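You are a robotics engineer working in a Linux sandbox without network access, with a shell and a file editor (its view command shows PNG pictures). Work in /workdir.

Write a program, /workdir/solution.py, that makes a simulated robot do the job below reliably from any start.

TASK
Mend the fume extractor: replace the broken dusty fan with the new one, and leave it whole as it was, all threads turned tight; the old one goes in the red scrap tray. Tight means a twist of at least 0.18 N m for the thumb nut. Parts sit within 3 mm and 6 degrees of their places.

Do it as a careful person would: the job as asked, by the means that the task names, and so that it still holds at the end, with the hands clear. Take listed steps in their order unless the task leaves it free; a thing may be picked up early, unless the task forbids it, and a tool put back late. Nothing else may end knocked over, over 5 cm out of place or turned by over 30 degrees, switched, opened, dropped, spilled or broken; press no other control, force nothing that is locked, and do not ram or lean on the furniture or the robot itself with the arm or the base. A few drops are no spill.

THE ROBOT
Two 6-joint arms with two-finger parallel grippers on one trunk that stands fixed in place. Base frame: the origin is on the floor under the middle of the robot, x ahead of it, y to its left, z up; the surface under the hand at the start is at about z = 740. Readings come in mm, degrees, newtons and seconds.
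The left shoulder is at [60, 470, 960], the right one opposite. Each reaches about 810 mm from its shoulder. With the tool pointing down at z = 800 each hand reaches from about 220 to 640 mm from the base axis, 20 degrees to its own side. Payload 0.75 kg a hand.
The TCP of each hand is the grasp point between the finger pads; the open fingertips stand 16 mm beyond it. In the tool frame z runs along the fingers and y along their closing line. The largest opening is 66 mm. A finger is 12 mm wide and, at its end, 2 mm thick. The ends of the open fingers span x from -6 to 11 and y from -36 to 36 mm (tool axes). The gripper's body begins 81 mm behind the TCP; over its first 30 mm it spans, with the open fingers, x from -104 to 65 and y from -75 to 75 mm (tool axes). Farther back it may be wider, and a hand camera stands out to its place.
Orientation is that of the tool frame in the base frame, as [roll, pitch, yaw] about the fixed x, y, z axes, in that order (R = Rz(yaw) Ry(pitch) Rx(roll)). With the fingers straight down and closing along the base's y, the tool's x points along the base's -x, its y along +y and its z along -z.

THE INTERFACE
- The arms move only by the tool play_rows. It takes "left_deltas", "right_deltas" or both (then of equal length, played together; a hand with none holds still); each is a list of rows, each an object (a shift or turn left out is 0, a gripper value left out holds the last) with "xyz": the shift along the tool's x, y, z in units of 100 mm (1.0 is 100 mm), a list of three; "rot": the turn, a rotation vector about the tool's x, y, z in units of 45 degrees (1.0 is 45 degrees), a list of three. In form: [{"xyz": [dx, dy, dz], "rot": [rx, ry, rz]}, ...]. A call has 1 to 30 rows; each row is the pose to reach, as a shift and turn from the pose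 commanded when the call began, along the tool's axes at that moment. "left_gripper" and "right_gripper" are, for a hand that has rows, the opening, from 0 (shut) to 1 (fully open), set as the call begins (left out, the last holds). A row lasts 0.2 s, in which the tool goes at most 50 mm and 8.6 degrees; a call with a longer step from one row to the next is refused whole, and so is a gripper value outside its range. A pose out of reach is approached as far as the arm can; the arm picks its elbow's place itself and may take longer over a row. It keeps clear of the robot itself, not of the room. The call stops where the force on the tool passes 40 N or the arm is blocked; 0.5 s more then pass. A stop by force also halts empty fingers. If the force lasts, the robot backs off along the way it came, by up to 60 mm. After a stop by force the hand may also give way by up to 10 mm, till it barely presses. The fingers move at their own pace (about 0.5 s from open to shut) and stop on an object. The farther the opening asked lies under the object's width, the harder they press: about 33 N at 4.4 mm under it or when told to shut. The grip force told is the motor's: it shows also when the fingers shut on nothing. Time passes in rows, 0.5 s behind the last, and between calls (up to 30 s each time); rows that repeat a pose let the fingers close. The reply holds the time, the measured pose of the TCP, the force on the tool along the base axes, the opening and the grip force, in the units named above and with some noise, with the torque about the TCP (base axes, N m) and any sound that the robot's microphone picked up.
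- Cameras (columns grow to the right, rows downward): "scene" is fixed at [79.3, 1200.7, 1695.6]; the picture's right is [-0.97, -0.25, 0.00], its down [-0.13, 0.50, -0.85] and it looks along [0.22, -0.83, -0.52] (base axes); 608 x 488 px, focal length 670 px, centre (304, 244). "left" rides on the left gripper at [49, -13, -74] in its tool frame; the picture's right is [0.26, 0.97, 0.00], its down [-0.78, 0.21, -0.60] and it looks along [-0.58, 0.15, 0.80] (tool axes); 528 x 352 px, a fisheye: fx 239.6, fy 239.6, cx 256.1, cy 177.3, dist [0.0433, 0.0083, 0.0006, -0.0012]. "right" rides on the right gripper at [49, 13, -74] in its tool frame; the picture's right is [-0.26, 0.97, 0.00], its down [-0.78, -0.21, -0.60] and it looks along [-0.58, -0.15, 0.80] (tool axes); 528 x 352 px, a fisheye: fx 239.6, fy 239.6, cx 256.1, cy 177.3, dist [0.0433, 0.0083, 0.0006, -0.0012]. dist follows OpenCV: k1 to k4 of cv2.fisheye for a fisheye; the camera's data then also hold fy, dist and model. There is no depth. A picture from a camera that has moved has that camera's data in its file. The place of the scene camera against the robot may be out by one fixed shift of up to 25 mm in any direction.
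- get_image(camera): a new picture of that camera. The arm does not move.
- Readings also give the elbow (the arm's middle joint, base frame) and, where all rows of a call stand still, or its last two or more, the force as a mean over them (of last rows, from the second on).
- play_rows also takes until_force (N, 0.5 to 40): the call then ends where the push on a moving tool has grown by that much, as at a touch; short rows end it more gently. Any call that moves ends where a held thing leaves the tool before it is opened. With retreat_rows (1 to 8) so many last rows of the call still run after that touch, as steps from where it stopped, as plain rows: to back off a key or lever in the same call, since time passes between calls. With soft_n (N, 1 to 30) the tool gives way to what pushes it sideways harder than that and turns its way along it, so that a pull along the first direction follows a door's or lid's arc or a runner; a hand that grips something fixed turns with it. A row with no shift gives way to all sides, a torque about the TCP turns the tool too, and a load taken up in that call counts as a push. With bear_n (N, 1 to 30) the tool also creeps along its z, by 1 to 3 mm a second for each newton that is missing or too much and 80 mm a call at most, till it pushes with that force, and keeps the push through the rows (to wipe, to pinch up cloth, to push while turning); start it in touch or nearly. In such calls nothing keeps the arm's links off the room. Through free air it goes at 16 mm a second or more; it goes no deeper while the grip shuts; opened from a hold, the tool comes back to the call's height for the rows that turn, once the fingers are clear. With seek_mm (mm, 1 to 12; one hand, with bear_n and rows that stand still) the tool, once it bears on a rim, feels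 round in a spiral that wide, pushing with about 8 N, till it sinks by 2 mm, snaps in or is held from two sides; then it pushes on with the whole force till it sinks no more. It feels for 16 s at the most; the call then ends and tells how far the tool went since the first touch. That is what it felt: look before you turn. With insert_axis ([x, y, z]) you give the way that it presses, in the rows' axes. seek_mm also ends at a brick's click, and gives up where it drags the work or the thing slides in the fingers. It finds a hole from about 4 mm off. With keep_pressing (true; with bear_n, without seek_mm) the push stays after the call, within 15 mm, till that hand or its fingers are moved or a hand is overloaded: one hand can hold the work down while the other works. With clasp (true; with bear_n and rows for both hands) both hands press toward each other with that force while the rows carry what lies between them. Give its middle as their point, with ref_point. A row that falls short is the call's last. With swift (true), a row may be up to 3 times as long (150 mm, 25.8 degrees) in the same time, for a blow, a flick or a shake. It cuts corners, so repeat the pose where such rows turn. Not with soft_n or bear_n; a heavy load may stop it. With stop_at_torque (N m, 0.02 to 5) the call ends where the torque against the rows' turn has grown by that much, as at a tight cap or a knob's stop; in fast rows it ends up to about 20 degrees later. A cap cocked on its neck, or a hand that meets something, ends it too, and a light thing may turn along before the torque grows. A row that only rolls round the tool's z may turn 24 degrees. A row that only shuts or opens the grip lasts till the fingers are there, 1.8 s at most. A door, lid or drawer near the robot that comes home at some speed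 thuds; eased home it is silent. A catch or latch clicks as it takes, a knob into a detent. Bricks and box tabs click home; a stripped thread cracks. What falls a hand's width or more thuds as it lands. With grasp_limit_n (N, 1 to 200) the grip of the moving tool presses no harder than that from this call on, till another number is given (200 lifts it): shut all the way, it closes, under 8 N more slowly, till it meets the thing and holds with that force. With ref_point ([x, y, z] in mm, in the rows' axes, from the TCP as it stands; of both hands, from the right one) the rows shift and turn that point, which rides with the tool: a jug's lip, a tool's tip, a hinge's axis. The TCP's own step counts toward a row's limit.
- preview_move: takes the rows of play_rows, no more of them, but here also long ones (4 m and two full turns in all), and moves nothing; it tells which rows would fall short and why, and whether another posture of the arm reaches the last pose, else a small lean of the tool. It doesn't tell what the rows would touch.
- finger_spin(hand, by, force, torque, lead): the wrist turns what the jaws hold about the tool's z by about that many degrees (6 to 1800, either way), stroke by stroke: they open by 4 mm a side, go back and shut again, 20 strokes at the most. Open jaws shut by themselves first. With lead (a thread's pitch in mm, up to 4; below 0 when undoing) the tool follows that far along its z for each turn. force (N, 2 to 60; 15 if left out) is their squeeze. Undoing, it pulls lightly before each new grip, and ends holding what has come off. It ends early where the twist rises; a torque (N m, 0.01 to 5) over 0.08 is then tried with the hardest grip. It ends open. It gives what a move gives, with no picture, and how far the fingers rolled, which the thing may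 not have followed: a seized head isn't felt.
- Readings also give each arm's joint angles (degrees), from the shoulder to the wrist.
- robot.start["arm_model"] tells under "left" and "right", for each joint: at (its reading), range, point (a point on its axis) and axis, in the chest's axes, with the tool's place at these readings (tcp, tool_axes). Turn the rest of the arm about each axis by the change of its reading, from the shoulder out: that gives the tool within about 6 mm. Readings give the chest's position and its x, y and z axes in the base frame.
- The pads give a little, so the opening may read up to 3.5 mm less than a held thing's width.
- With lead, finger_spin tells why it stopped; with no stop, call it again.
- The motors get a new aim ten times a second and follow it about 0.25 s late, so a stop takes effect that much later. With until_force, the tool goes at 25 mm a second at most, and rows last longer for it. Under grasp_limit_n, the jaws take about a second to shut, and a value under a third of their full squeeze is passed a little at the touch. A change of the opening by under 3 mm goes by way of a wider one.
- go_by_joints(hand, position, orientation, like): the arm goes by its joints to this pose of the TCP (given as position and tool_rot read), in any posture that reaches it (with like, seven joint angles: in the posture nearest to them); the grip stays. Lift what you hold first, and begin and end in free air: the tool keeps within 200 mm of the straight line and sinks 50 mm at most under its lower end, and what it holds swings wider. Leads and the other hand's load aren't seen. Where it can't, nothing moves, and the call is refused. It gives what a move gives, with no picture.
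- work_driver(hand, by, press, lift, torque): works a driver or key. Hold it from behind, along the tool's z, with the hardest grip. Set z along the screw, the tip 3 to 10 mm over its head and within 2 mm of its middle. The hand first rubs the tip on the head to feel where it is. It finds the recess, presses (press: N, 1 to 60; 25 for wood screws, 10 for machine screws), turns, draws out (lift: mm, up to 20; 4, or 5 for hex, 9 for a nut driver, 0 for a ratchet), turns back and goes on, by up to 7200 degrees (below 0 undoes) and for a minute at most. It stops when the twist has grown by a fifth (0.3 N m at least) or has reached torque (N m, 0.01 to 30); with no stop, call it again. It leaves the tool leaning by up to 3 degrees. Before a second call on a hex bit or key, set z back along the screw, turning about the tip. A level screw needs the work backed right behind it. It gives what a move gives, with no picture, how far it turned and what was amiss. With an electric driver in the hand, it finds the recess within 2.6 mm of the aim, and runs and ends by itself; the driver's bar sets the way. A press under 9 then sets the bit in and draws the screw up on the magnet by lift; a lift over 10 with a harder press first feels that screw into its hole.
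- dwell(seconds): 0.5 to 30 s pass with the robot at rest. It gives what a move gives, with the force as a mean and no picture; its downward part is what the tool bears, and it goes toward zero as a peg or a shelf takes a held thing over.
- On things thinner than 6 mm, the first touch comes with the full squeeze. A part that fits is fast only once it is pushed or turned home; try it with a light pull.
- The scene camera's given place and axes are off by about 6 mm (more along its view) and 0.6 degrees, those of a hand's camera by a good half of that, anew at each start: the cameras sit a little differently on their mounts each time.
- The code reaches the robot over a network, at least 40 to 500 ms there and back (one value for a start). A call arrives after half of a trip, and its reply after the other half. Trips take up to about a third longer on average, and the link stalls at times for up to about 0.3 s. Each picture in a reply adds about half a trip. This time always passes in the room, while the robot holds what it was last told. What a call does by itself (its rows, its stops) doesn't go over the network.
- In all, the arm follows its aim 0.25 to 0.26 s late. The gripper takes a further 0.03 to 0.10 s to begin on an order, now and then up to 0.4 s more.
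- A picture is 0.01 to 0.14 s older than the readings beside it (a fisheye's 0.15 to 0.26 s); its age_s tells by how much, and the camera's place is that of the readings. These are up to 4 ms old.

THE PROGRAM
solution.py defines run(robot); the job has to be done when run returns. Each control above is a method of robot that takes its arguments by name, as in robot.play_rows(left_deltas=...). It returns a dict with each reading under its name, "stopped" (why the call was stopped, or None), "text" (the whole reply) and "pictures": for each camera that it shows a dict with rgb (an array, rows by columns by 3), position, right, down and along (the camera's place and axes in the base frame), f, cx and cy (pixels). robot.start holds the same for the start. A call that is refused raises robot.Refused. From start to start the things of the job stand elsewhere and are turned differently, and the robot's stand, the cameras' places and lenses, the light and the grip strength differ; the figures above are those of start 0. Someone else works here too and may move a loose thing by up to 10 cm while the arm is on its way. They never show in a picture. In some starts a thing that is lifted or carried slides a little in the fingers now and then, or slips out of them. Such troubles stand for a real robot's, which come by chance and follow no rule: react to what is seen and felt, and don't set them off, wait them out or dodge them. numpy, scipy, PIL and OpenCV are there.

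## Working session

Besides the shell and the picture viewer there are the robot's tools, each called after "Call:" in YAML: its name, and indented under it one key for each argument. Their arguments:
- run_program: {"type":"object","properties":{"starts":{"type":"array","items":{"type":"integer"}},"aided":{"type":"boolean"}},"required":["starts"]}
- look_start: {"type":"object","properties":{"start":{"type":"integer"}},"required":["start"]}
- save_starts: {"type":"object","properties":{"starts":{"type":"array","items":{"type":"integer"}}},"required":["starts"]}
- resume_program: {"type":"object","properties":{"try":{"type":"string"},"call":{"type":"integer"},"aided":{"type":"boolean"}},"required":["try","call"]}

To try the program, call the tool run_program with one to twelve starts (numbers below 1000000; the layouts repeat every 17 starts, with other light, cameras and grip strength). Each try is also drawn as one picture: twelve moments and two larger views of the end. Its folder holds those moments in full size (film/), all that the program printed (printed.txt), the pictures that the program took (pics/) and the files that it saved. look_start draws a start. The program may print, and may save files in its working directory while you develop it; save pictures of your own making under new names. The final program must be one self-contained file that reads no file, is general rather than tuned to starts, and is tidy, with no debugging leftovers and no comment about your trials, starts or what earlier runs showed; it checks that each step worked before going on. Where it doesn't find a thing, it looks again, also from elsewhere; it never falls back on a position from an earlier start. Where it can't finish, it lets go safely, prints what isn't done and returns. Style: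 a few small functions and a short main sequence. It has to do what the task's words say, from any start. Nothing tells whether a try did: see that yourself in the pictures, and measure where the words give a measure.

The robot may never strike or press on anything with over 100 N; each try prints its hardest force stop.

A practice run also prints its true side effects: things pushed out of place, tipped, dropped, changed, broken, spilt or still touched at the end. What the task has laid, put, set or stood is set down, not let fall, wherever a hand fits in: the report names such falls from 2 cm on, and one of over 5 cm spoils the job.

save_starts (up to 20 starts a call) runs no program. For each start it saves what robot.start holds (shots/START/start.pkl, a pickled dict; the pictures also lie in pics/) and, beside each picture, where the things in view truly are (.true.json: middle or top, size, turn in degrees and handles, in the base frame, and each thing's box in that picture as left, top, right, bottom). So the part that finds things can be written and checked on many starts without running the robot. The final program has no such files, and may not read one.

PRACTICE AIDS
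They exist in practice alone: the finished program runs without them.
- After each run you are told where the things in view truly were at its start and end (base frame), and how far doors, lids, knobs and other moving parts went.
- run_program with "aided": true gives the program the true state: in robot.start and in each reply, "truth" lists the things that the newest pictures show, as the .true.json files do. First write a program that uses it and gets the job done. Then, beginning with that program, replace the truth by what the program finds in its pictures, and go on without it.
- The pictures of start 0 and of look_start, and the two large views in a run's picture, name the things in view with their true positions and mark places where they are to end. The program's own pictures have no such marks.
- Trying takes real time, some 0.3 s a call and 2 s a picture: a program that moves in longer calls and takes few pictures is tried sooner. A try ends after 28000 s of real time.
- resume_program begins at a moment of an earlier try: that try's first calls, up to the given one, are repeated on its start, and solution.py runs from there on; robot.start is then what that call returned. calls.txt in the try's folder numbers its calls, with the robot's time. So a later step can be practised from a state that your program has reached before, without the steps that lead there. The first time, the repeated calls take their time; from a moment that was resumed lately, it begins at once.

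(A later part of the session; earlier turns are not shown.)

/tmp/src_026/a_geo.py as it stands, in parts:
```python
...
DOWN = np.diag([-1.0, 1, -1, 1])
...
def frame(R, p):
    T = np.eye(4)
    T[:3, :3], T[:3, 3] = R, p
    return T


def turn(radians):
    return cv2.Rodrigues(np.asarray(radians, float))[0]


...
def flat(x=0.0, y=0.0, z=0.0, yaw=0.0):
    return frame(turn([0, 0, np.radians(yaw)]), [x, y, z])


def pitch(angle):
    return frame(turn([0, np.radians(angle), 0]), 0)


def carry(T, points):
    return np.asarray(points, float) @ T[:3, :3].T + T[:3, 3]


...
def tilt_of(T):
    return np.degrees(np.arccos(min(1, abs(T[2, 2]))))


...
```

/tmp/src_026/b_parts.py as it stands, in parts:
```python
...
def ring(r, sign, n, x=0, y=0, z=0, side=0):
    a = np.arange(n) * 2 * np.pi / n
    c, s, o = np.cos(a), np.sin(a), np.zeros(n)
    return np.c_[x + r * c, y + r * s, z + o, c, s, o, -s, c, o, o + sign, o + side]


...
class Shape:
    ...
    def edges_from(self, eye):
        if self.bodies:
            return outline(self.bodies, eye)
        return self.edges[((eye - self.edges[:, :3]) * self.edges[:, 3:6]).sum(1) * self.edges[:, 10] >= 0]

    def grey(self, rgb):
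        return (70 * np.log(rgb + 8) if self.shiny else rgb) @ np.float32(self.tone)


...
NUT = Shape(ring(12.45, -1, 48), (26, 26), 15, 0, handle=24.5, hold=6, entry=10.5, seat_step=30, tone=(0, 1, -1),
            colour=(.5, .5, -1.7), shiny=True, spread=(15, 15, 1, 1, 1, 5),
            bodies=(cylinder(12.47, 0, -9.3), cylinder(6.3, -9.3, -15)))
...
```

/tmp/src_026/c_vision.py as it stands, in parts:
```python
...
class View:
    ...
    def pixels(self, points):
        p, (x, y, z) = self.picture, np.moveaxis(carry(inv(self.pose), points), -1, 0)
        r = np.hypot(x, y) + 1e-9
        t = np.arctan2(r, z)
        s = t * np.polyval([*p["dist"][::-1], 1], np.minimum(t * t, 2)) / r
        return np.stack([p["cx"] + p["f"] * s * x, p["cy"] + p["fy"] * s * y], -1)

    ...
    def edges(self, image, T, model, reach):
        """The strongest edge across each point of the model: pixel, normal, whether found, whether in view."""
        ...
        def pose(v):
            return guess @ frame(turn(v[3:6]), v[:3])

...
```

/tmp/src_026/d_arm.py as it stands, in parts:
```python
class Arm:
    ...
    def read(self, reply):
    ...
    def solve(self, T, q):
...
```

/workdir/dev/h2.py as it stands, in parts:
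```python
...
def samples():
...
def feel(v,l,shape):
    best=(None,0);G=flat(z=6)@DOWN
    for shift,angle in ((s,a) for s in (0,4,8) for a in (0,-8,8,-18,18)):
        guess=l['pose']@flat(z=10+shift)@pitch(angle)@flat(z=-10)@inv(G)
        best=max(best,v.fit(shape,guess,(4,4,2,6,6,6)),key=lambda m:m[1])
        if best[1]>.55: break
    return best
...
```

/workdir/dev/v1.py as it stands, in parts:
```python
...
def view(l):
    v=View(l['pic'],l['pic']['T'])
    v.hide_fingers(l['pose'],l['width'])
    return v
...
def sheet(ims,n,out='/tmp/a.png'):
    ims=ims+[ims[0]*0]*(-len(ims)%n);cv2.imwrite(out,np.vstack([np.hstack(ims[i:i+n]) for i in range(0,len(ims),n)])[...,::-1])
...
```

```bash
cd /workdir; tail -n +331 src/e_job.py; cat src/z_dev.py; cat dev/mk.sh dev/h2.py
```

```text
        with suppress(Trouble):
            lower(bench, arm, flat(*thing.spot[:2, 3], bench.table + thing.shape.depth, yaw_of(arm.pose @ inv(thing.grasp))))
            down = True
    if arm.load and not down:
        arm.move(up(arm.pose, bench.table - arm.pose[2, 3]), 5, False, until_force=12)
    arm.grip(thing.shape.handle + 16 if thing else max(arm.opening, FAN.handle + 16))
    arm.go(safe_pose(bench, arm.pose), 5, 10)


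def slide(bench, arm, shift):
    """Slides the shut extractor over the table by the grille's knob."""
    housing = bench.housing
    goal = flat(*shift) @ housing.pose
    for _ in range(4):
        if apart(housing.pose, goal) < 8:
            return
        start, grasp = housing.pose, plan(bench, arm, housing, [goal])[0]
        arm.grip(GRILLE.handle + 16)
        travel(bench, arm, up(start @ grasp, 25))
        if sight(bench, arm, housing):
            close_on(arm, housing, housing.pose @ grasp)
            arm.move(up(goal, 2) @ housing.grasp, 5, False)
            arm.sink()
            housing.pose = level(arm.pose @ inv(housing.grasp))
            bench.drawn += (housing.pose - start)[:3, 3] * [1, 1, 0]
            free_hand(bench, arm)
        locate(bench, arm, housing)
    raise Trouble("the extractor does not slide")


def draw_near(bench, arm):
    """Slides the extractor toward the arm if an upright hand cannot get well to both of its nuts."""
    def stretch(T):
        return max(apart(T @ stud, arm.shoulder) for stud in STUDS)

    def crowding(T):
        return sum(max(0, GRILLE.radius + other.shape.radius - apart(T, other.pose))
                   for other in (bench.tray, bench.new_fan, *bench.nuts) if other.pose is not None and not other.fitted)

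    locate(bench, arm, bench.housing)
    pose = bench.housing.pose
    if stretch(pose) > 570:
        shifts = [flat(x, y) for x in range(-200, 50, 5) for y in range(-200, 50, 5) if stretch(flat(x, y) @ pose) < 545]
        if not shifts:
            raise Trouble("the extractor is out of reach")
        slide(bench, arm, min(shifts, key=lambda S: norm(S[:2, 3]) + 3 * crowding(S @ pose))[:3, 3])


def put_back(bench, arm):
    locate(bench, arm, bench.housing)
    slide(bench, arm, -bench.drawn)


# A loose thumb nut

def on_extractor(bench, places):
    x, y = np.moveaxis((places - bench.housing.pose[:2, 3]) @ bench.housing.pose[:2, :2], -1, 0)
    return (abs(x) < 74) & (abs(y) < 62)


def brass_map(bench, views, nut):
    """How clearly two of the views show brass at each place of the table or the grille, but for the other nut."""
    maps = [[view.brass(floor + 8) for view in views] for floor in (bench.table, bench.housing.pose[2, 3])]
    low, high = np.sort(maps, axis=1)[:, -2]
    return np.where(on_extractor(bench, GRID), high, low) * (distances(*twins(bench, nut)) > 18)


def best_rest(views, place, floors):
    """The way of lying, the pose and the score with which a nut near the place fits the views best."""
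    guesses = [(shape, flat(*place, floor + shape.depth, yaw)) for shape in NUT_RESTS for floor in floors
               for yaw in range(0, 360, 10 if shape.tilt % 180 else 360)]
    scores = np.array([[view.likeness(*guess) for view in views] for guess in guesses])
    weights = np.maximum(scores.max((0, 2, 3)) - .8, 1e-3)     # A view may be hidden or dazzled.
    scores = np.average(scores, 1, weights)
    k, i, j = np.unravel_index(scores.argmax(), scores.shape)
    note("  lies", weights, *[f"{r.tilt}: {max(s.max() for s, g in zip(scores, guesses) if g[0] is r):.3f};" for r in NUT_RESTS], flat(i - 10, j - 10) @ guesses[k][1])  # DEV
    shape, pose = guesses[k][0], flat(i - 10, j - 10) @ guesses[k][1]
    if not shape.tilt % 180:
        top = up(pose, NUT.depth - shape.depth)
        shape = NUT_RESTS[-1] if np.median([view.unevenness(top) for view in views]) > .055 else NUT
        note("  uneven", np.array([view.unevenness(top) for view in views]))  # DEV
        pose = up(top, shape.depth - NUT.depth)
    return shape, pose, scores.max()


def examine(bench, arm, nut, place):
    """Looks at the place from three sides. Tells whether the nut is there, and notes how it lies."""
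    arm.grip(66)
    for _ in range(2):
        T = flat(*place, bench.table, arm.bearing(flat(*place)))
        views = [look_from(bench, arm, viewpoint(arm, T @ flat(yaw=swing) @ flat(-60), 0, swing)) for swing in (-110, 0, 110)]
        brass = brass_map(bench, views, nut) * (distances(T) < 150)
        note("examine", T, brass.max(), peak(brass))  # DEV
        if brass.max() < 10:
            return False
        place = GRID[(distances(flat(*peak(brass))) < 20) & (brass > brass.max() / 2)].mean(0)
        if apart(T, flat(*place)) < 30:
            top = bench.housing.pose[2, 3]
            floors = [top, top + THREAD_TURNS * THREAD_PITCH] if on_extractor(bench, place) else [bench.table]
            shape, pose, score = best_rest(views, place, floors)
            truths("nut")  # DEV
            if score > .8:
                nut.shape, nut.pose = shape, pose
                return True
    return False


def find_nut(bench, arm, nut):
    """Looks for the nut near its last place and then over the whole table."""
    if examine(bench, arm, nut, nut.pose[:2, 3]):
        return
    locate(bench, arm, bench.housing)
    views = [look_from(bench, arm, mirrored(arm, *place)) for place in LOOKOUTS]
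    by_bare_table = cv2.dilate(room_map(views, bench.table), np.ones((25, 25))) > 0
    brass = brass_map(bench, views, nut) * (by_bare_table | on_extractor(bench, GRID))
    for _ in range(3):
        if brass.max() > 10 and examine(bench, arm, nut, peak(brass)):
            return
        brass *= distances(flat(*peak(brass))) > 40
    raise Trouble("a thumb nut was not found")


def find_bay(bench, arm):
    """A place on the table that faces a side to which the hand can lean far over."""
    def clearance(bay):
        below_hand = carry(bay, [(0, 0, 0), (55, 0, 0), (110, 0, 0)])[:, :2]
        return min(map_coordinates(room, (below_hand - GRID[0, 0]).T / 4, order=0) + [15, 0, 0])

    room, out = scan_room(bench, arm, LOOKOUTS[:5]), distances(arm.shoulder)
    places = GRID[((room > 35) & (out > 260) & (out < 500))][::7]
    bays = [flat(*place, bench.table, arm.bearing(flat(*place)) + side) for place in places for side in (-90, -65, -40, 40, 65, 90)]
    for bay in sorted(bays, key=clearance, reverse=True):
        if all(arm.reaches(up(bay, height) @ hold_pose(NUT, yaw, lean))
               for height in (15, 120) for yaw, lean in ((0, -40), (180, 40), (0, 0))):
            note("bay", bay, clearance(bay))  # DEV
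            return bay
    raise Trouble("there is no room to stand a thumb nut up")


def set_upright(bench, arm, nut):
    """Finds the nut and stands it up: the hand takes it leaning one way and sets it down leaning the other."""
    find_nut(bench, arm, nut)
    bay = find_bay(bench, arm) if nut.shape.tilt else None
    for _ in range(8):
        if not nut.shape.tilt:
            return
        if nut.shape.tilt == 180:
            nut.pose = flat(*nut.pose[:3, 3], yaw_of(bay))
        ready = apart(nut.pose, bay) < 25 and abs(wrap(yaw_of(nut.pose) - yaw_of(bay))) < 15
        goal = bay @ flat(yaw=180) @ tipped(-min(80, nut.shape.tilt)) if ready else bay
        goal = up(goal, bench.table - carry(goal, np.vstack(nut.shape.bodies))[:, 2].min())
        note("upright", nut.shape.tilt, ready, bay)  # DEV
        take(bench, arm, nut, [goal])
        travel(bench, arm, up(goal, 10) @ nut.grasp, 2)
        arm.move(up(goal, -1) @ nut.grasp, 3, False)
        tell(arm, "  set")  # DEV
        nut.pose = goal
        let_go(arm)
        find_nut(bench, arm, nut)
    raise Trouble("a thumb nut does not stand upright")


# The threads

SWEEP = 158     # the wrist's roll to either side


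def nut_grasp(bench, arm, nut, roll):
    """The tool's pose on a nut that sits on its stud, with the wrist at this roll."""
    height = (bench.housing.pose @ nut.seat)[2, 3] + THREAD_PITCH * np.clip(nut.undone, 0, THREAD_TURNS)
    return flat(*nut.pose[:2, 3], height) @ hold_pose(NUT, arm.bearing(nut.pose) - roll)


def reach_nut(bench, arm, nut):
    draw_near(bench, arm)
    nut.pose = bench.housing.pose @ up(nut.seat, THREAD_PITCH * max(0, nut.undone))
    arm.grip(NUT.handle + 16)
    travel(bench, arm, up(nut_grasp(bench, arm, nut, 0), 10))


def stroke(bench, arm, nut, start, angle, **options):
    """Takes the nut anew, with the wrist's roll at start, and turns it by the angle."""
    arm.grip(NUT.handle + 16)
    arm.go(up(nut_grasp(bench, arm, nut, arm.roll_for(arm.pose)), 10), 3, 8)
    arm.spin(start - arm.roll_for(arm.pose))
    if not sight(bench, arm, nut, 8):
        raise Trouble("a thumb nut is not where it was")
    close_on(arm, nut, nut_grasp(bench, arm, nut, start))
    if angle > 0:
        arm.sink()
    arm.spin(angle, **options)
    nut.undone -= (arm.roll_for(arm.pose) - start) / 360
    note("stroke", nut.undone, arm.twist, arm.stopped, arm.pose[:3, 3], arm.command - arm.q)  # DEV


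def nut_height(bench, nut):
    return (nut.pose - bench.housing.pose @ nut.seat)[2, 3]


def unscrew(bench, arm, nut):
    """Turns the nut till it has risen off its thread."""
    reach_nut(bench, arm, nut)
    while nut.undone < THREAD_TURNS + 1 or nut_height(bench, nut) < THREAD_PITCH * THREAD_TURNS * .6:
        if nut.undone > 2 * THREAD_TURNS:
            raise Trouble("a thumb nut does not come off")
        stroke(bench, arm, nut, SWEEP, -2 * SWEEP)
    nut.undone = THREAD_TURNS
    free_hand(bench, arm)


def firm_up(bench, arm, nut):
    """Turns the nut on in small steps. Tells whether it stood the twist, beyond the wrist's own friction."""
    arm.grip(NUT.handle + 16)
    arm.spin(6, 3)
    friction, twists = max(arm.twist, 0), [0, 0]
    stroke(bench, arm, nut, -25, 2)
    for _ in range(12):
        arm.spin(4, 2)
        twists.append(arm.twist - friction)
        note("firm", friction, np.array(twists))  # DEV
        if min(twists[-2:]) > .33 or min(twists[-3:]) > .22:
            return True
    return False


def tighten(bench, arm, nut):
    """Turns the nut down till it sits on the grille and stands the twist."""
    reach_nut(bench, arm, nut)
    for _ in range(2 * THREAD_TURNS):
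        stroke(bench, arm, nut, -SWEEP, 2 * SWEEP, rate=23 if nut.undone > 1.4 else 12, stop_at_torque=.25)
        if arm.stopped and firm_up(bench, arm, nut):
            note("tight", nut.undone, nut_height(bench, nut))  # DEV
            if nut_height(bench, nut) < 4 and nut.undone < 1.5:
                nut.undone = 0
                return free_hand(bench, arm)
            stroke(bench, arm, nut, SWEEP, -2 * SWEEP)
    raise Trouble("a thumb nut does not come tight")


# The job

def survey(bench, arm):
    stow(bench, bench.left)
    arm.jump(mirrored(arm, *LOOKOUTS[0]))
    arm.wall = arm.look().table_end()
    note("wall", arm.wall)  # DEV
    search(bench, arm, bench.housing)
    bench.housing.pose[2, 3] = TABLE + SHUT_HOUSING.depth
    calibrate(bench, arm, bench.housing)
    bench.table = bench.housing.pose[2, 3] - SHUT_HOUSING.depth
    search(bench, arm, bench.new_fan)
    search(bench, arm, bench.tray)


def lift_out(bench, arm, thing):
    """Takes a part off the extractor and lays it on the table."""
    locate(bench, arm, thing)
    thing.spot = parking_place(bench, arm, thing)
    note("park", thing.name, thing.spot)  # DEV
    park(bench, arm, thing)
    if thing is bench.grille:
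        bench.housing.shape = OPEN_HOUSING


def scrap(bench, arm, fan):
    """Brings the fan to the tray, by way of the table if neither hand reaches both the extractor and the tray."""
    tray, left = bench.tray, bench.left

    def stretch(arm):
        return max(apart(thing.pose, arm.shoulder) for thing in (fan, tray))

    stow(bench, left)
    locate(bench, arm, fan)
    if min(stretch(arm), stretch(left)) > (640 if apart(fan.pose, bench.housing.pose) < 75 else 690):
        out = distances(arm.shoulder)
        onward = np.minimum(*(np.maximum(distances(a.shoulder), apart(tray.pose, a.shoulder)) for a in (arm, left)))
        cost = np.where((out > 215) & (out < 630), 3 * np.maximum(out + 30, onward), np.inf)
        fan.spot = best_place(bench, fan, scan_room(bench, arm, LOOKOUTS[:2] + LOOKOUTS[5:]), cost)
        note("relay", fan.spot)  # DEV
        park(bench, arm, fan)
    if stretch(arm) > max(610, stretch(left) + 20):
        stow(bench, arm)
        arm = left
        calibrate(bench, arm, fan)
    search(bench, arm, tray)
    put_in(bench, arm, fan, tray, [flat(z=-1, yaw=yaw) for yaw in range(0, 360, 90)], 4, 6)
    stow(bench, left)


def fit(bench, arm, thing):
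    """Puts a part into its place in the extractor."""
    locate(bench, arm, thing)
    if thing.spot is None:
        thing.spot = thing.pose
    if thing is bench.grille and apart(thing.pose, bench.housing.pose) < 130:
        park(bench, arm, thing)     # It would hide the extractor.
    if thing in bench.nuts:
        draw_near(bench, arm)
    else:
        locate(bench, arm, bench.housing)
    seats = [up(thing.seat, thing.undone * THREAD_PITCH) @ flat(yaw=yaw) for yaw in range(0, 360, thing.shape.seat_step)]
    put_in(bench, arm, thing, bench.housing, seats, thing.shape.entry, 2.2)
    thing.fitted = True
    if thing is bench.grille:
        bench.housing.shape = SHUT_HOUSING


def persist(bench, step, *things):
    """Runs a step; after trouble, frees the hands and runs it anew."""
    for attempt in range(6):
        try:
            for arm in (bench.right, bench.left) if attempt else ():
                arm.reset()
                free_hand(bench, arm)
            return step(bench, bench.right, *things)
        except bench.failures as trouble:
            note("TROUBLE", trouble)  # DEV
            last = trouble
    raise last


def give_up(bench):
    """Lowers what a hand still holds till it touches, and lets go."""
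    for arm in bench.left, bench.right:
        with suppress(*bench.failures):
            free_hand(bench, arm)


def run(robot):
    bench = Bench(robot)
    steps = [(survey,)]
    steps += [(step, nut) for nut in bench.nuts for step in (unscrew, lift_out)]
    steps += [(lift_out, bench.grille), (lift_out, bench.filter), (scrap, bench.old_fan)]
    steps += [(fit, bench.new_fan), (fit, bench.filter), (fit, bench.grille)]
    steps += [(step, nut) for nut in bench.nuts for step in (fit, tighten)]
    steps += [(put_back,), (stow,)]
    try:
        while steps:
            note("STEP", steps[0][0].__name__, *(t.name for t in steps[0][1:]))  # DEV
            persist(bench, *steps[0])
            steps.pop(0)
        print("The extractor is mended.")
    except bench.failures as trouble:
        give_up(bench)
        left = (" ".join([step.__name__.replace("_", " "), *(thing.name for thing in things)]) for step, *things in steps)
        print(f"Stopped: {trouble}. Not done: {', '.join(left)}.")

import pickle, os, json, traceback, time
np.set_printoptions(precision=2,suppress=True,linewidth=200)
LAGS=[];TXT=[];PICS=[];CALLS=[];COUNT=[0]
def ps(T): return f'{T[:3,3]} yaw {yaw_of(T):.1f} tilt {tilt_of(T):.1f}'
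def note(*a): TXT.append(f'[{COUNT[0]}] '+' '.join(ps(x) if isinstance(x,np.ndarray) and x.shape==(4,4) else f'{x:.2f}' if isinstance(x,float) else str(x) for x in a))
def keep(arm,view): PICS.append(dict(call=COUNT[0],pic=dict(view.picture,T=view.pose),pose=arm.pose,q=arm.q,width=arm.opening,hand=arm.hand))
def tell(arm,tag):
    r,h=arm.reply,arm.hand
    note(tag,'t',r['time_s'],arm.pose[:3,3],'F',r.get(h+'_mean force',r[h+'_force']),'M',r[h+'_wrist_torque'],'w',arm.opening,'lag',arm.command-arm.q)
def truths(*names):
    for t in CALLS[-1][1].get('truth',[]):
        if any(n in t['name'] for n in names): note('   T',t['name'],t.get('centre'),t['yaw'],t.get('tilt'),t.get('foot_top_z'))
class Tap:
    def __init__(s,robot):
        s.robot,s.Refused,s.start,s.replay=robot,robot.Refused,robot.start,[]
        if RESUME:
            if RESUME[0]: s.start,calls=pickle.load(open(f'/workdir/runs/{RESUME[0]}/calls.pkl','rb'));s.replay=calls[:RESUME[1]]
            else: COUNT[0]=RESUME[1]
    def __getattr__(s,name):
        def call(**kw):
            if s.replay:
                n,r=s.replay.pop(0);assert n==name,(n,name,COUNT)
            else: r=getattr(s.robot,name)(**kw)
            CALLS.append((name,r));COUNT[0]+=1
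            extra=[l for l in r['text'].split('\n') if l and not l.startswith(('left_','right_','chest','time_s','taken','right joints','left joints'))]
            if extra: note('  >>',name,extra)
            return r
        return call
_run=globals().get('run')
def run(robot):
    tap=Tap(robot)
    try: (globals().get('trial') or _run)(tap)
    finally:
        note('cpu',time.process_time())
        open('log.txt','w').write('\n'.join(TXT)+'\n');pickle.dump((tap.start,CALLS),open('calls.pkl','wb'));pickle.dump(PICS,open('log.pkl','wb'));pickle.dump(LAGS,open('lags.pkl','wb'))
#!/bin/bash
# mk.sh trialfile|- [try call]
cd /workdir/src; R=None; [ -n "$3" ] && R="('$2',$3)"
(cat [a-y]_*.py; echo "RESUME=$R"; cat z_dev.py; [ "$1" != - ] && cat ../dev/$1) > ../solution.py; python3 -m py_compile ../solution.py
import sys,glob,re
exec(open('/workdir/dev/v1.py').read())
def samples():
  try: return pickle.load(open('/tmp/h2.pkl','rb'))
  except: pass
  S=[]
  for d in sorted(glob.glob('/workdir/runs/02[567]*')):
    st,C=pickle.load(open(d+'/calls.pkl','rb'));t=open(d+'/log.txt').read();L={l['call']:l for l in pickle.load(open(d+'/log.pkl','rb'))}
    for m in re.finditer(r'\[(\d+)\]   held \[(.*?)\] yaw (\S+) tilt (\S+) (\S+)',t):
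        c=int(m[1]);l=L[c]
        if not 22<l['width']<27 or 'thumb' not in re.findall(r'STEP (.*)',t[:m.start()])[-1]: continue
        tr=[x for x in C[c-1][1]['truth'] if 'nut' in x['name'] and norm(x['centre']-l['pose'][:3,3])<35]
        first='held' not in t[t.rindex('grip at',0,m.start()):m.start()]
        if tr: S.append((d[-11:],c,l,first,float(m[4]),tr[0]['tilt']))
  pickle.dump(S,open('/tmp/h2.pkl','wb'));return S
def feel(v,l,shape):
    best=(None,0);G=flat(z=6)@DOWN
    for shift,angle in ((s,a) for s in (0,4,8) for a in (0,-8,8,-18,18)):
        guess=l['pose']@flat(z=10+shift)@pitch(angle)@flat(z=-10)@inv(G)
        best=max(best,v.fit(shape,guess,(4,4,2,6,6,6)),key=lambda m:m[1])
        if best[1]>.55: break
    return best
if __name__=='__main__':
    S=samples();E=[];ims=[]
    for d,c,l,first,old,true in S:
        v=view(l);T,q=feel(v,l,NUT)
        rel=inv(l['pose'])@T;ax=-rel[:3,2]
        E.append((first,old,tilt_of(T),true,q,tilt_of(l['pose']),np.degrees(ax[0]),np.degrees(ax[1]),*carry(rel,[0,0,-15])))
    E=np.array(E);e=E[:,2]-E[:,3]
    f=(E[:,0]>0)&(E[:,3]<=1)
    print(len(E),'tilt err mean %.2f rms %.2f max %.1f; q min %.2f'%(e.mean(),np.sqrt((e**2).mean()),abs(e).max(),E[:,4].min()))
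    print('level firsts',f.sum(),'mean',E[f,6:].mean(0),'sd',E[f,6:].std(0),'max tilt',E[f,2].max(),'q',np.percentile(E[:,4],[2,10,50]))
    print('true tilts of firsts',sorted(E[E[:,0]>0,3].astype(int).tolist())[-15:])
    for i in np.argsort(-abs(e))[:6]: print(S[i][:2],E[i])
```

```bash
cd /workdir; cat dev/v1.py; cat /tmp/sub.py; time python3 dev/h2.py; cat dev/pics.py
```

```text
import pickle,time
for f in('a_geo','b_parts','c_vision'): exec(open(f'/workdir/src/{f}.py').read())
np.set_printoptions(precision=2,suppress=True,linewidth=200)
def view(l):
    v=View(l['pic'],l['pic']['T'])
    v.hide_fingers(l['pose'],l['width'])
    return v
def draw(v,*fits,sc=1):
    im=v.picture['rgb'].copy();im[v.clear==0]=im[v.clear==0]*.6+np.array([60,0,60])
    im=cv2.resize(im,None,fx=sc,fy=sc,interpolation=cv2.INTER_CUBIC)
    for sh,T in fits:
        uv,n,f,s=v.edges(sh.grey(v.rgb),T,sh.edges,2);p=v.pixels(carry(T,sh.edges[:,:3]))
        for a,b,ff,ss in zip(p,uv,f,s):
            if ss: cv2.circle(im,tuple(np.round((a+.5)*sc-.5).astype(int).tolist()),1 if sc>1 else 0,(0,255,0) if ff and norm(a-b)<.9 else (255,0,0),-1)
    return im
def sheet(ims,n,out='/tmp/a.png'):
    ims=ims+[ims[0]*0]*(-len(ims)%n);cv2.imwrite(out,np.vstack([np.hstack(ims[i:i+n]) for i in range(0,len(ims),n)])[...,::-1])
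def ps(T): return f'{T[:3,3]} yaw {yaw_of(T):.1f} tilt {tilt_of(T):.1f}'
def sub(p,*pairs):
    p='/workdir/'+p;s=open(p).read()
    for a,b in pairs:
        assert a in s,(p,a)
        s=s.replace(a,b)
    open(p,'w').write(s)
def between(p,a,b,new):
    p='/workdir/'+p;s=open(p).read();i=s.index(a);j=s.index(b,i) if b else len(s)
    open(p,'w').write(s[:i]+new+s[j:])
275 tilt err mean 1.67 rms 3.79 max 20.7; q min 0.71
level firsts 92 mean [ 1.23  1.9   0.19  0.24 20.98] sd [3.79 2.27 1.16 0.61 1.46] max tilt 20.91483753252692 q [0.79 0.88 0.94]
true tilts of firsts [1, 1, 1, 1, 1, 1, 1, 1, 1, 2, 2, 2, 3, 3, 4]
('027_start54', 302) [ 0.    3.8  22.67  2.    0.92  2.1  20.08  2.47  2.26 -0.98 24.23]
('027_start54', 298) [ 1.    2.2  20.91  1.    0.76  0.61 20.94  1.6   2.42 -1.1  24.09]
('027_start51', 277) [ 1.    2.4  20.55  1.    0.8   0.45 20.16  3.    2.88 -1.22 23.24]
('027_start51', 282) [ 0.    2.9  21.27  2.    0.77  2.33 19.32 -0.89  2.26 -2.21 23.87]
('027_start43', 714) [ 1.   11.5  11.59  0.    0.97  0.18  8.05  8.13  3.51  2.13 17.02]
('027_start43', 819) [ 1.   11.   10.77  0.    0.97  0.14  7.31  7.73  1.96  2.08 18.48]
import sys,glob
exec(open('/workdir/dev/v1.py').read())
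d=glob.glob(f'/workdir/runs/{sys.argv[1]}*')[0]
L={l['call']:l for l in pickle.load(open(d+'/log.pkl','rb'))}
ims=[]
crop=sys.argv[2]=='c'
for c in sys.argv[3:]:
    im=L[int(c)]['pic']['rgb'].copy()
    if crop: im=cv2.resize(im[100:260,190:380],None,fx=2,fy=2,interpolation=cv2.INTER_CUBIC)
    cv2.putText(im,c,(5,20),0,.6,(255,255,0),2);ims.append(im)
sheet(ims,4 if crop else 3)
real	0m6.971s
user	0m6.348s
sys	0m0.637s
```

```bash
cd /workdir; grep -n "STEP\|TROUBLE\|held\|lowered" runs/027_start43/log.txt | sed -n 1,200p | cut -c1-150 | tail -70
```

```text
201:[598]   held [ 1.29 -0.72 -4.87] yaw -120.1 tilt 7.1 0.94
203:[606]   held [ 1.06 -0.78 -5.07] yaw -120.2 tilt 7.1 0.97
204:[606] lowered thumb nut [ 0.44  0.16 -0.92] yaw -0.0 tilt 1.6
207:[610] STEP tighten thumb nut
237:[694] STEP fit thumb nut
244:[714]   held [-1.36 -0.04 -2.48] yaw 17.2 tilt 11.5 0.94
246:[723]   held [ 0.7  -0.44 -5.1 ] yaw 17.4 tilt 12.1 1.00
247:[723] lowered thumb nut [ 5.3  -2.61  9.71] yaw -0.3 tilt 6.7
248:[727]   held [ 0.29 -0.19 -3.75] yaw 17.2 tilt 14.5 0.88
249:[731]   held [ 0.14 -0.32 -3.22] yaw 17.0 tilt 15.6 0.91
250:[731] lowered thumb nut [-0.    1.01 10.14] yaw 0.4 tilt 1.7
251:[734]   held [-0.66  0.18 -1.42] yaw 17.0 tilt 17.9 0.88
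252:[739]   held [-0.7   0.48 -1.17] yaw 17.4 tilt 18.4 0.78
253:[739] lowered thumb nut [ 3.25 -1.53 13.49] yaw 0.3 tilt 2.4
254:[742]   held [ 1.23 -0.5  -5.35] yaw 18.0 tilt 13.8 0.94
255:[747]   held [ 0.39 -0.42 -3.67] yaw 17.4 tilt 15.1 0.94
256:[747] lowered thumb nut [0.15 0.72 9.78] yaw -0.3 tilt 4.8
257:[751]   held [-0.24  0.16 -2.08] yaw 17.6 tilt 17.7 0.91
259:[758]   held [-0.27  0.22 -1.68] yaw 17.5 tilt 18.4 0.81
260:[758] lowered thumb nut [ 0.13 -0.84 12.51] yaw -0.1 tilt 1.1
261:[761]   held [ 1.48 -0.5  -5.25] yaw 18.2 tilt 15.3 0.91
263:[768]   held [ 0.65 -0.36 -3.73] yaw 17.6 tilt 15.9 0.88
264:[768] lowered thumb nut [ 0.32 -0.34  9.73] yaw 0.3 tilt 4.4
265:[772]   held [-0.11  0.09 -1.94] yaw 17.5 tilt 18.3 0.88
266:[777]   held [-0.07  0.14 -1.95] yaw 17.8 tilt 18.5 0.81
267:[777] lowered thumb nut [ 0.01  2.24 10.98] yaw 0.2 tilt 2.1
268:[781]   held [ 0.89 -0.17 -3.8 ] yaw 18.2 tilt 17.3 0.84
269:[785]   held [-0.18  0.3  -1.84] yaw 17.7 tilt 18.1 0.84
270:[785] lowered thumb nut [-0.69 -2.29 12.44] yaw -0.1 tilt 3.0
271:[786] TROUBLE the thumb nut did not go into its place
272:[791]   held [ 1.58 -0.54 -5.7 ] yaw 17.1 tilt 13.4 1.00
273:[795]   held [-0.81 -0.42 -2.65] yaw 16.9 tilt 13.7 0.97
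274:[795] lowered thumb nut [-2.77 -0.65  0.77] yaw -0.1 tilt 0.8
281:[819]   held [-0.05  0.08 -3.65] yaw 75.2 tilt 11.0 1.00
282:[825]   held [ 0.91  0.16 -4.21] yaw 75.9 tilt 14.9 0.94
283:[825] lowered thumb nut [ 0.71 -2.99 11.45] yaw 0.2 tilt 7.0
284:[829]   held [ 0.53  0.08 -3.16] yaw 75.3 tilt 15.7 0.91
285:[833]   held [ 0.93  0.14 -3.95] yaw 75.8 tilt 15.6 0.90
286:[833] lowered thumb nut [ 0.74 -1.22 12.05] yaw 0.1 tilt 3.3
287:[837]   held [ 0.38  0.41 -2.67] yaw 75.6 tilt 17.2 0.90
288:[841]   held [ 1.01  0.24 -3.09] yaw 75.9 tilt 20.6 0.87
289:[841] lowered thumb nut [ 1.52 -4.93 12.43] yaw 0.2 tilt 2.7
290:[845]   held [ 2.05 -0.01 -5.26] yaw 76.6 tilt 19.6 0.96
291:[850]   held [ 1.67 -0.53 -4.49] yaw 75.2 tilt 20.2 0.90
292:[850] lowered thumb nut [-0.3   1.26  1.1 ] yaw 0.0 tilt 8.1
293:[854]   held [ 3.38 -0.67 -7.53] yaw 76.6 tilt 19.7 0.96
294:[858]   held [ 1.65  0.19 -4.02] yaw 76.0 tilt 22.6 0.93
295:[858] lowered thumb nut [-1.58  1.27 11.56] yaw -0.2 tilt 3.9
296:[862]   held [ 2.87 -0.21 -6.9 ] yaw 76.5 tilt 19.9 1.00
297:[866]   held [ 1.15  0.48 -3.2 ] yaw 75.6 tilt 23.4 0.96
298:[866] lowered thumb nut [ 0.82 -0.39 12.44] yaw 0.1 tilt 5.1
299:[870]   held [ 2.88 -0.27 -6.87] yaw 76.1 tilt 20.2 1.00
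300:[877]   held [ 2.07 -0.26 -5.02] yaw 74.8 tilt 19.5 0.93
301:[877] lowered thumb nut [0.96 2.58 0.73] yaw 0.3 tilt 7.6
302:[881]   held [ 2.43 -0.05 -5.36] yaw 75.9 tilt 22.8 0.85
303:[885]   held [ 2.29  0.4  -5.54] yaw 76.6 tilt 22.5 0.96
304:[885] lowered thumb nut [ 0.11 -3.52 10.77] yaw 0.1 tilt 3.6
305:[886] TROUBLE the thumb nut did not go into its place
306:[891]   held [ 3.64 -0.6  -8.04] yaw 76.4 tilt 19.5 1.00
307:[895]   held [ 1.05 -0.52 -5.25] yaw 76.1 tilt 17.4 1.00
308:[895] lowered thumb nut [-0.3   2.74 -0.14] yaw 0.3 tilt 2.7
316:[924]   held [-2.25 -0.1  -4.26] yaw 139.7 tilt 10.3 0.95
317:[929]   held [-1.3  -0.32 -5.94] yaw 134.3 tilt 8.6 0.97
318:[929] lowered thumb nut [-2.81 -2.06 10.23] yaw -5.8 tilt 5.4
319:[933]   held [-1.57 -0.3  -4.92] yaw 135.5 tilt 10.7 0.92
320:[938]   held [-2.06 -0.52 -4.21] yaw 135.4 tilt 13.1 0.94
321:[938] lowered thumb nut [ 0.68 -0.1   1.3 ] yaw 0.1 tilt 2.3
324:[942] STEP tighten thumb nut
361:[1044] STEP put_back
363:[1047] STEP stow
```

```bash
cd /workdir; cat > dev/h3.py <<'E'
exec(open('/workdir/dev/h2.py').read().split("if __name__")[0])
S=samples()
ims=[]
pick=[s for s in S if s[3]]
for d,c,l,first,old,true in pick[::8]+[s for s in S if (s[0],s[1]) in (('027_start43',714),('027_start54',298),('027_start51',277))]:
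    v=view(l);T,q=feel(v,l,NUT)
    im=v.picture['rgb'].copy();im[v.clear==0]=im[v.clear==0]*.7+np.array([40,0,40])
    sc=3;x0,y0=220,110
    im=cv2.resize(im[y0:y0+110,x0:x0+120],None,fx=sc,fy=sc,interpolation=cv2.INTER_CUBIC)
    m=NUT.edges_from(carry(inv(T),v.pose[:3,3]))
    for a in v.pixels(carry(T,m[:,:3])): cv2.circle(im,tuple(np.round((a-[x0,y0]+.5)*sc-.5).astype(int).tolist()),1,(0,255,0),-1)
    cv2.putText(im,f'{d[-2:]} {c} {tilt_of(T):.0f}/{true}',(5,20),0,.6,(255,255,0),2);ims.append(im)
sheet(ims,5)
E
python3 dev/h3.py
```

```text
(no output)
```

View /tmp/a.png

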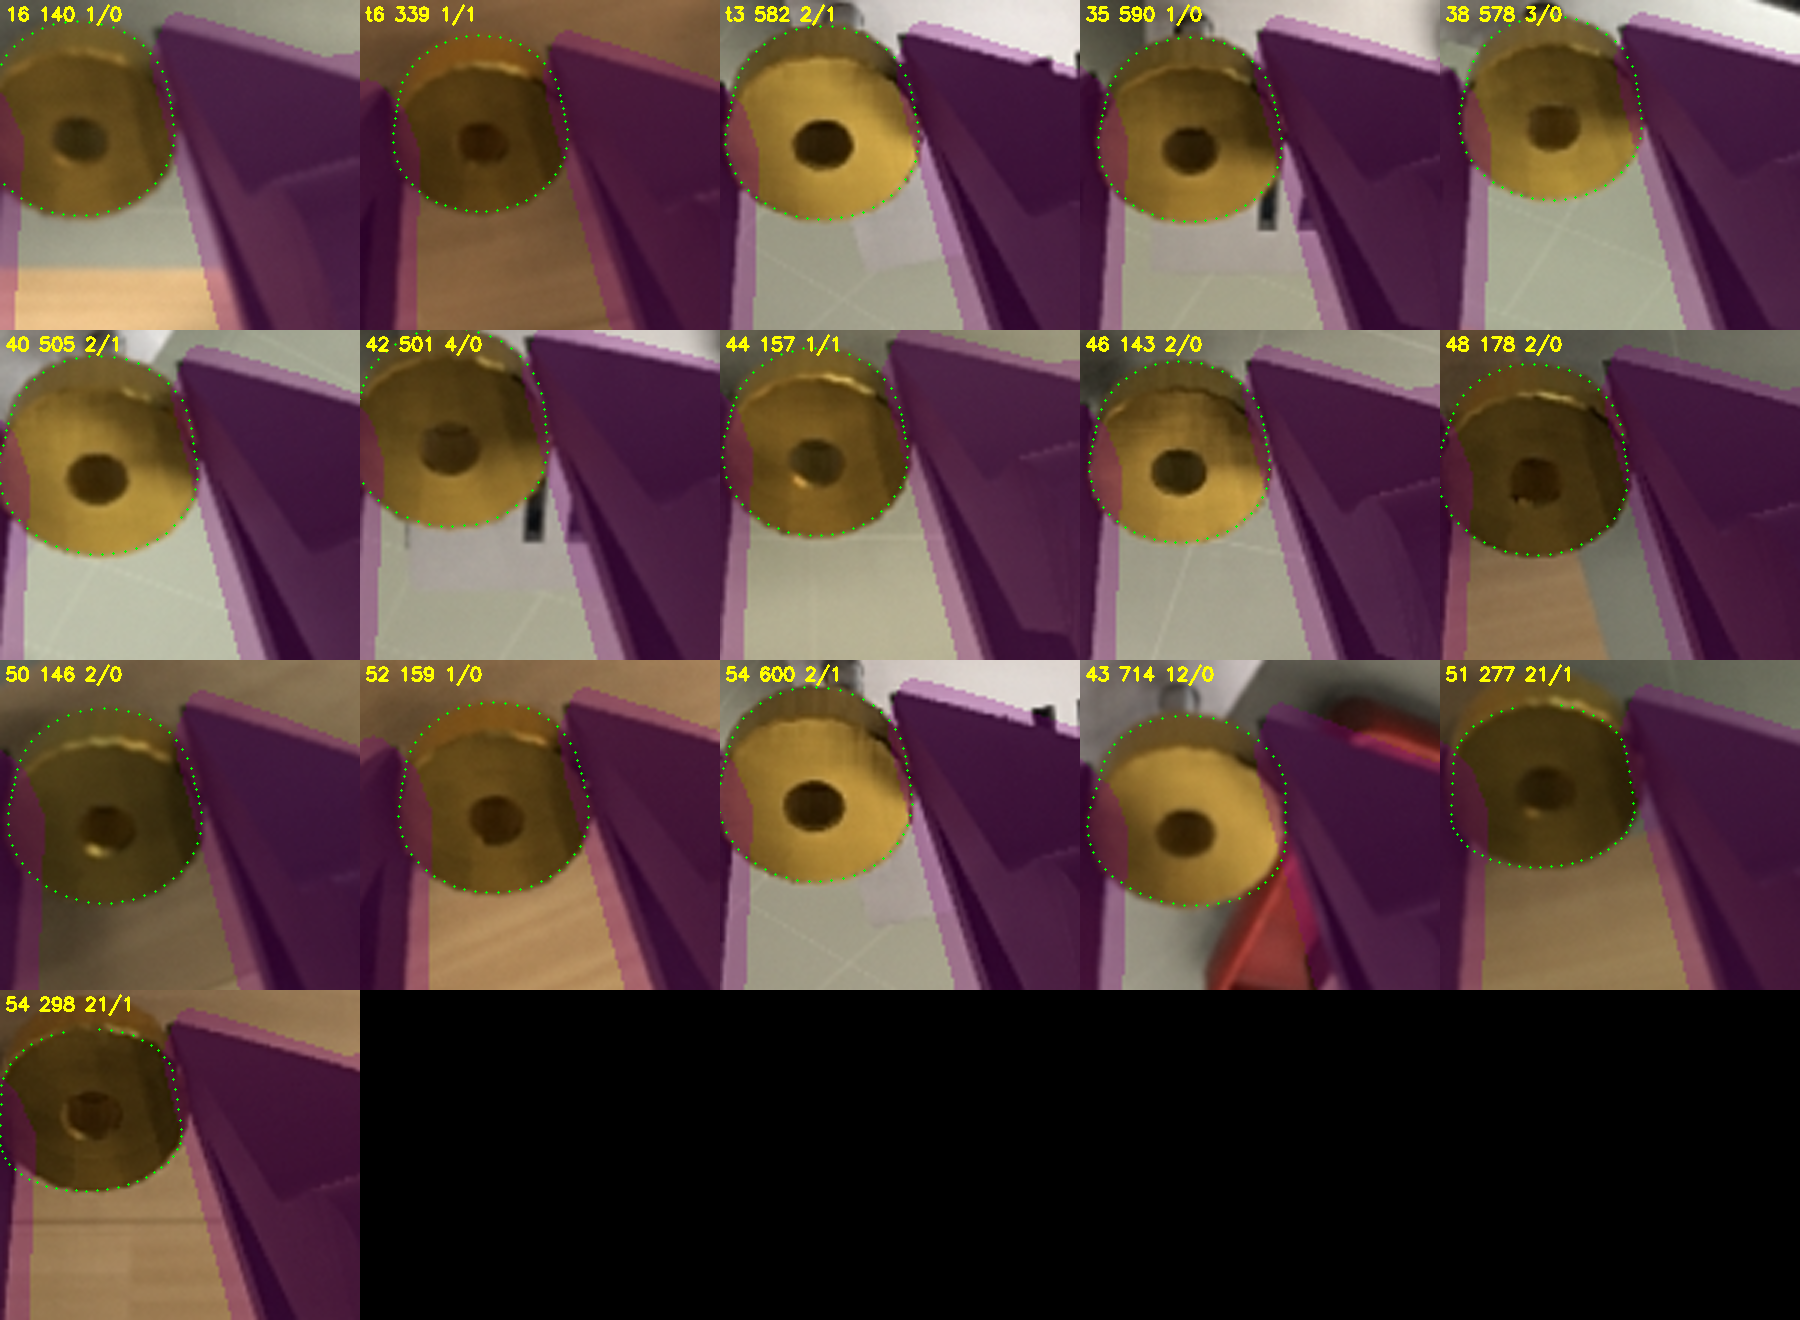

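```bash
cd /workdir; cat > dev/h4.py <<'E'
exec(open('/workdir/dev/h2.py').read().split("if __name__")[0])
S=samples();V=[view(s[2]) for s in S]
def fit(self, shape, guess, spread, hole, reaches=(6, 4, 3, 2)):
        m0, image, v = shape.edges_from(carry(inv(guess), self.pose[:3, 3])), shape.grey(self.rgb), np.zeros(7)
        bright=70*np.log(self.rgb[...,0]+8)
        model=np.vstack([m0,hole])
        prior = np.r_[.5 / np.array(spread[:3]), .5 / np.radians(spread[3:]), 1] ** 2
        def pose(v):
            return guess @ frame(turn(v[3:6]), v[:3])
        def misses(v):
            gap = self.pixels(carry(pose(v), model[found, :3])) - uv[found]
            return (gap * normal[found]).sum(1)+v[6]*(model[found,9]>0)
        for reach in reaches:
            uv, normal, found, shown = (np.concatenate(x) for x in zip(self.edges(image, pose(v), m0, reach),self.edges(bright, pose(v), hole, reach))) if len(hole) else self.edges(image, pose(v), m0, reach)
            if found.sum() < 12:
                return guess, 0.0
            for _ in range(3):
                r = misses(v)
                J = np.array([(misses(v + d) - r) / 1e-4 for d in 1e-4 * np.eye(7)]).T
                w = 1 / (1 + (r / (.2 * reach)) ** 2)
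                v = v - np.linalg.solve(J.T @ (J * w[:, None]) + np.diag(prior), J.T @ (w * r) + prior * v)
        fit.v6=v[6]
        return pose(v), (abs(misses(v)) < 1).sum() / max(shown.sum(), .35 * len(model))
def test(name,spread,hole,shifts=(0,4,8),angles=(0,-8,8,-18,18),good=.55):
    E=[]
    for (d,c,l,first,old,true),v in zip(S,V):
        best=(None,0);G=flat(z=6)@DOWN
        for shift,angle in product(shifts,angles):
            guess=l['pose']@flat(z=10+shift)@pitch(angle)@flat(z=-10)@inv(G)
            best=max(best,fit(v,NUT,guess,spread,hole),key=lambda m:m[1])
            if best[1]>good: break
        T,q=best
        rel=inv(l['pose'])@T;ax=-rel[:3,2]
        E.append((first,old,tilt_of(T),true,q,tilt_of(l['pose']),np.degrees(ax[0]),np.degrees(ax[1]),*carry(rel,[0,0,-15]),fit.v6))
    E=np.array(E);e=E[:,2]-E[:,3];f=(E[:,0]>0)&(E[:,3]<=1)
    print(name,'tilt err mean %.2f rms %.2f max %.1f'%(e.mean(),np.sqrt((e**2).mean()),abs(e).max()),'mean',E[f,6:].mean(0),'sd',E[f,6:].std(0),'q',np.percentile(E[:,4],[0,2,10,50]))
    return E
if __name__=='__main__':
  no=np.zeros((0,11));H=ring(2.7,1,20)
  test('base',(4,4,2,6,6,6),no)
  test('tight',(4,4,2,2,2,2),no)
  test('tool',(4,1,2,1,4,1),no)
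  test('tight1',(4,4,2,1,1,1),no)
  test('hole',(4,4,2,6,6,6),H)
  test('hole tight',(4,4,2,2,2,2),H)
  test('hole tight1',(4,4,2,1,1,2),H)
  test('hole tool',(4,1,2,1,4,1),H)
  test('hole tool .8',(4,1,2,1,4,1),H,good=.8)
  test('hole tight .8',(4,4,2,2,2,2),H,good=.8)
E
python3 dev/h4.py
```

```text
base tilt err mean 1.67 rms 3.79 max 20.7 mean [ 1.23  1.9   0.19  0.24 20.98  0.  ] sd [3.79 2.27 1.16 0.61 1.46 0.  ] q [0.71 0.79 0.88 0.94]
tight tilt err mean 1.98 rms 3.94 max 15.6 mean [ 0.38  0.51 -0.2  -0.05 21.5   0.  ] sd [2.33 0.49 0.88 0.37 1.9  0.  ] q [0.56 0.61 0.79 0.94]
tool tilt err mean 1.37 rms 2.95 max 20.4 mean [ 0.55  0.14 -0.14 -0.09 21.43  0.  ] sd [3.23 0.16 0.97 0.37 1.69 0.  ] q [0.56 0.74 0.84 0.95]
tight1 tilt err mean 2.39 rms 4.58 max 18.6 mean [ 0.17  0.13 -0.28 -0.12 21.62  0.  ] sd [1.34 0.12 0.9  0.3  2.11 0.  ] q [0.56 0.64 0.79 0.94]
hole tilt err mean 1.09 rms 3.23 max 30.2 mean [ 0.12  0.16 -0.16 -0.08 21.38  1.15] sd [2.6  2.03 0.94 0.5  1.6  0.41] q [0.56 0.64 0.73 0.87]
hole tight tilt err mean 1.03 rms 2.43 max 20.3 mean [-0.43  0.15 -0.3  -0.09 21.52  1.14] sd [1.61 0.85 0.93 0.28 1.8  0.36] q [0.56 0.65 0.72 0.84]
hole tight1 tilt err mean 2.10 rms 4.32 max 19.2 mean [-0.22  0.02 -0.31 -0.12 21.59  1.11] sd [1.34 0.32 0.88 0.23 1.93 0.37] q [0.55 0.58 0.64 0.81]
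hole tool tilt err mean 0.80 rms 1.90 max 20.7 mean [-0.24  0.03 -0.2  -0.09 21.43  1.13] sd [1.39 0.32 1.   0.17 1.56 0.38] q [0.55 0.65 0.73 0.86]
hole tool .8 tilt err mean 1.02 rms 1.81 max 7.4 mean [-0.58  0.01 -0.28 -0.11 21.49  0.84] sd [1.97 0.33 1.08 0.16 1.64 0.73] q [0.68 0.73 0.78 0.86]
hole tight .8 tilt err mean 1.16 rms 2.23 max 7.6 mean [-0.91  0.11 -0.34 -0.09 21.49  0.84] sd [2.08 0.88 1.09 0.25 1.62 0.71] q [0.69 0.73 0.78 0.85]
```

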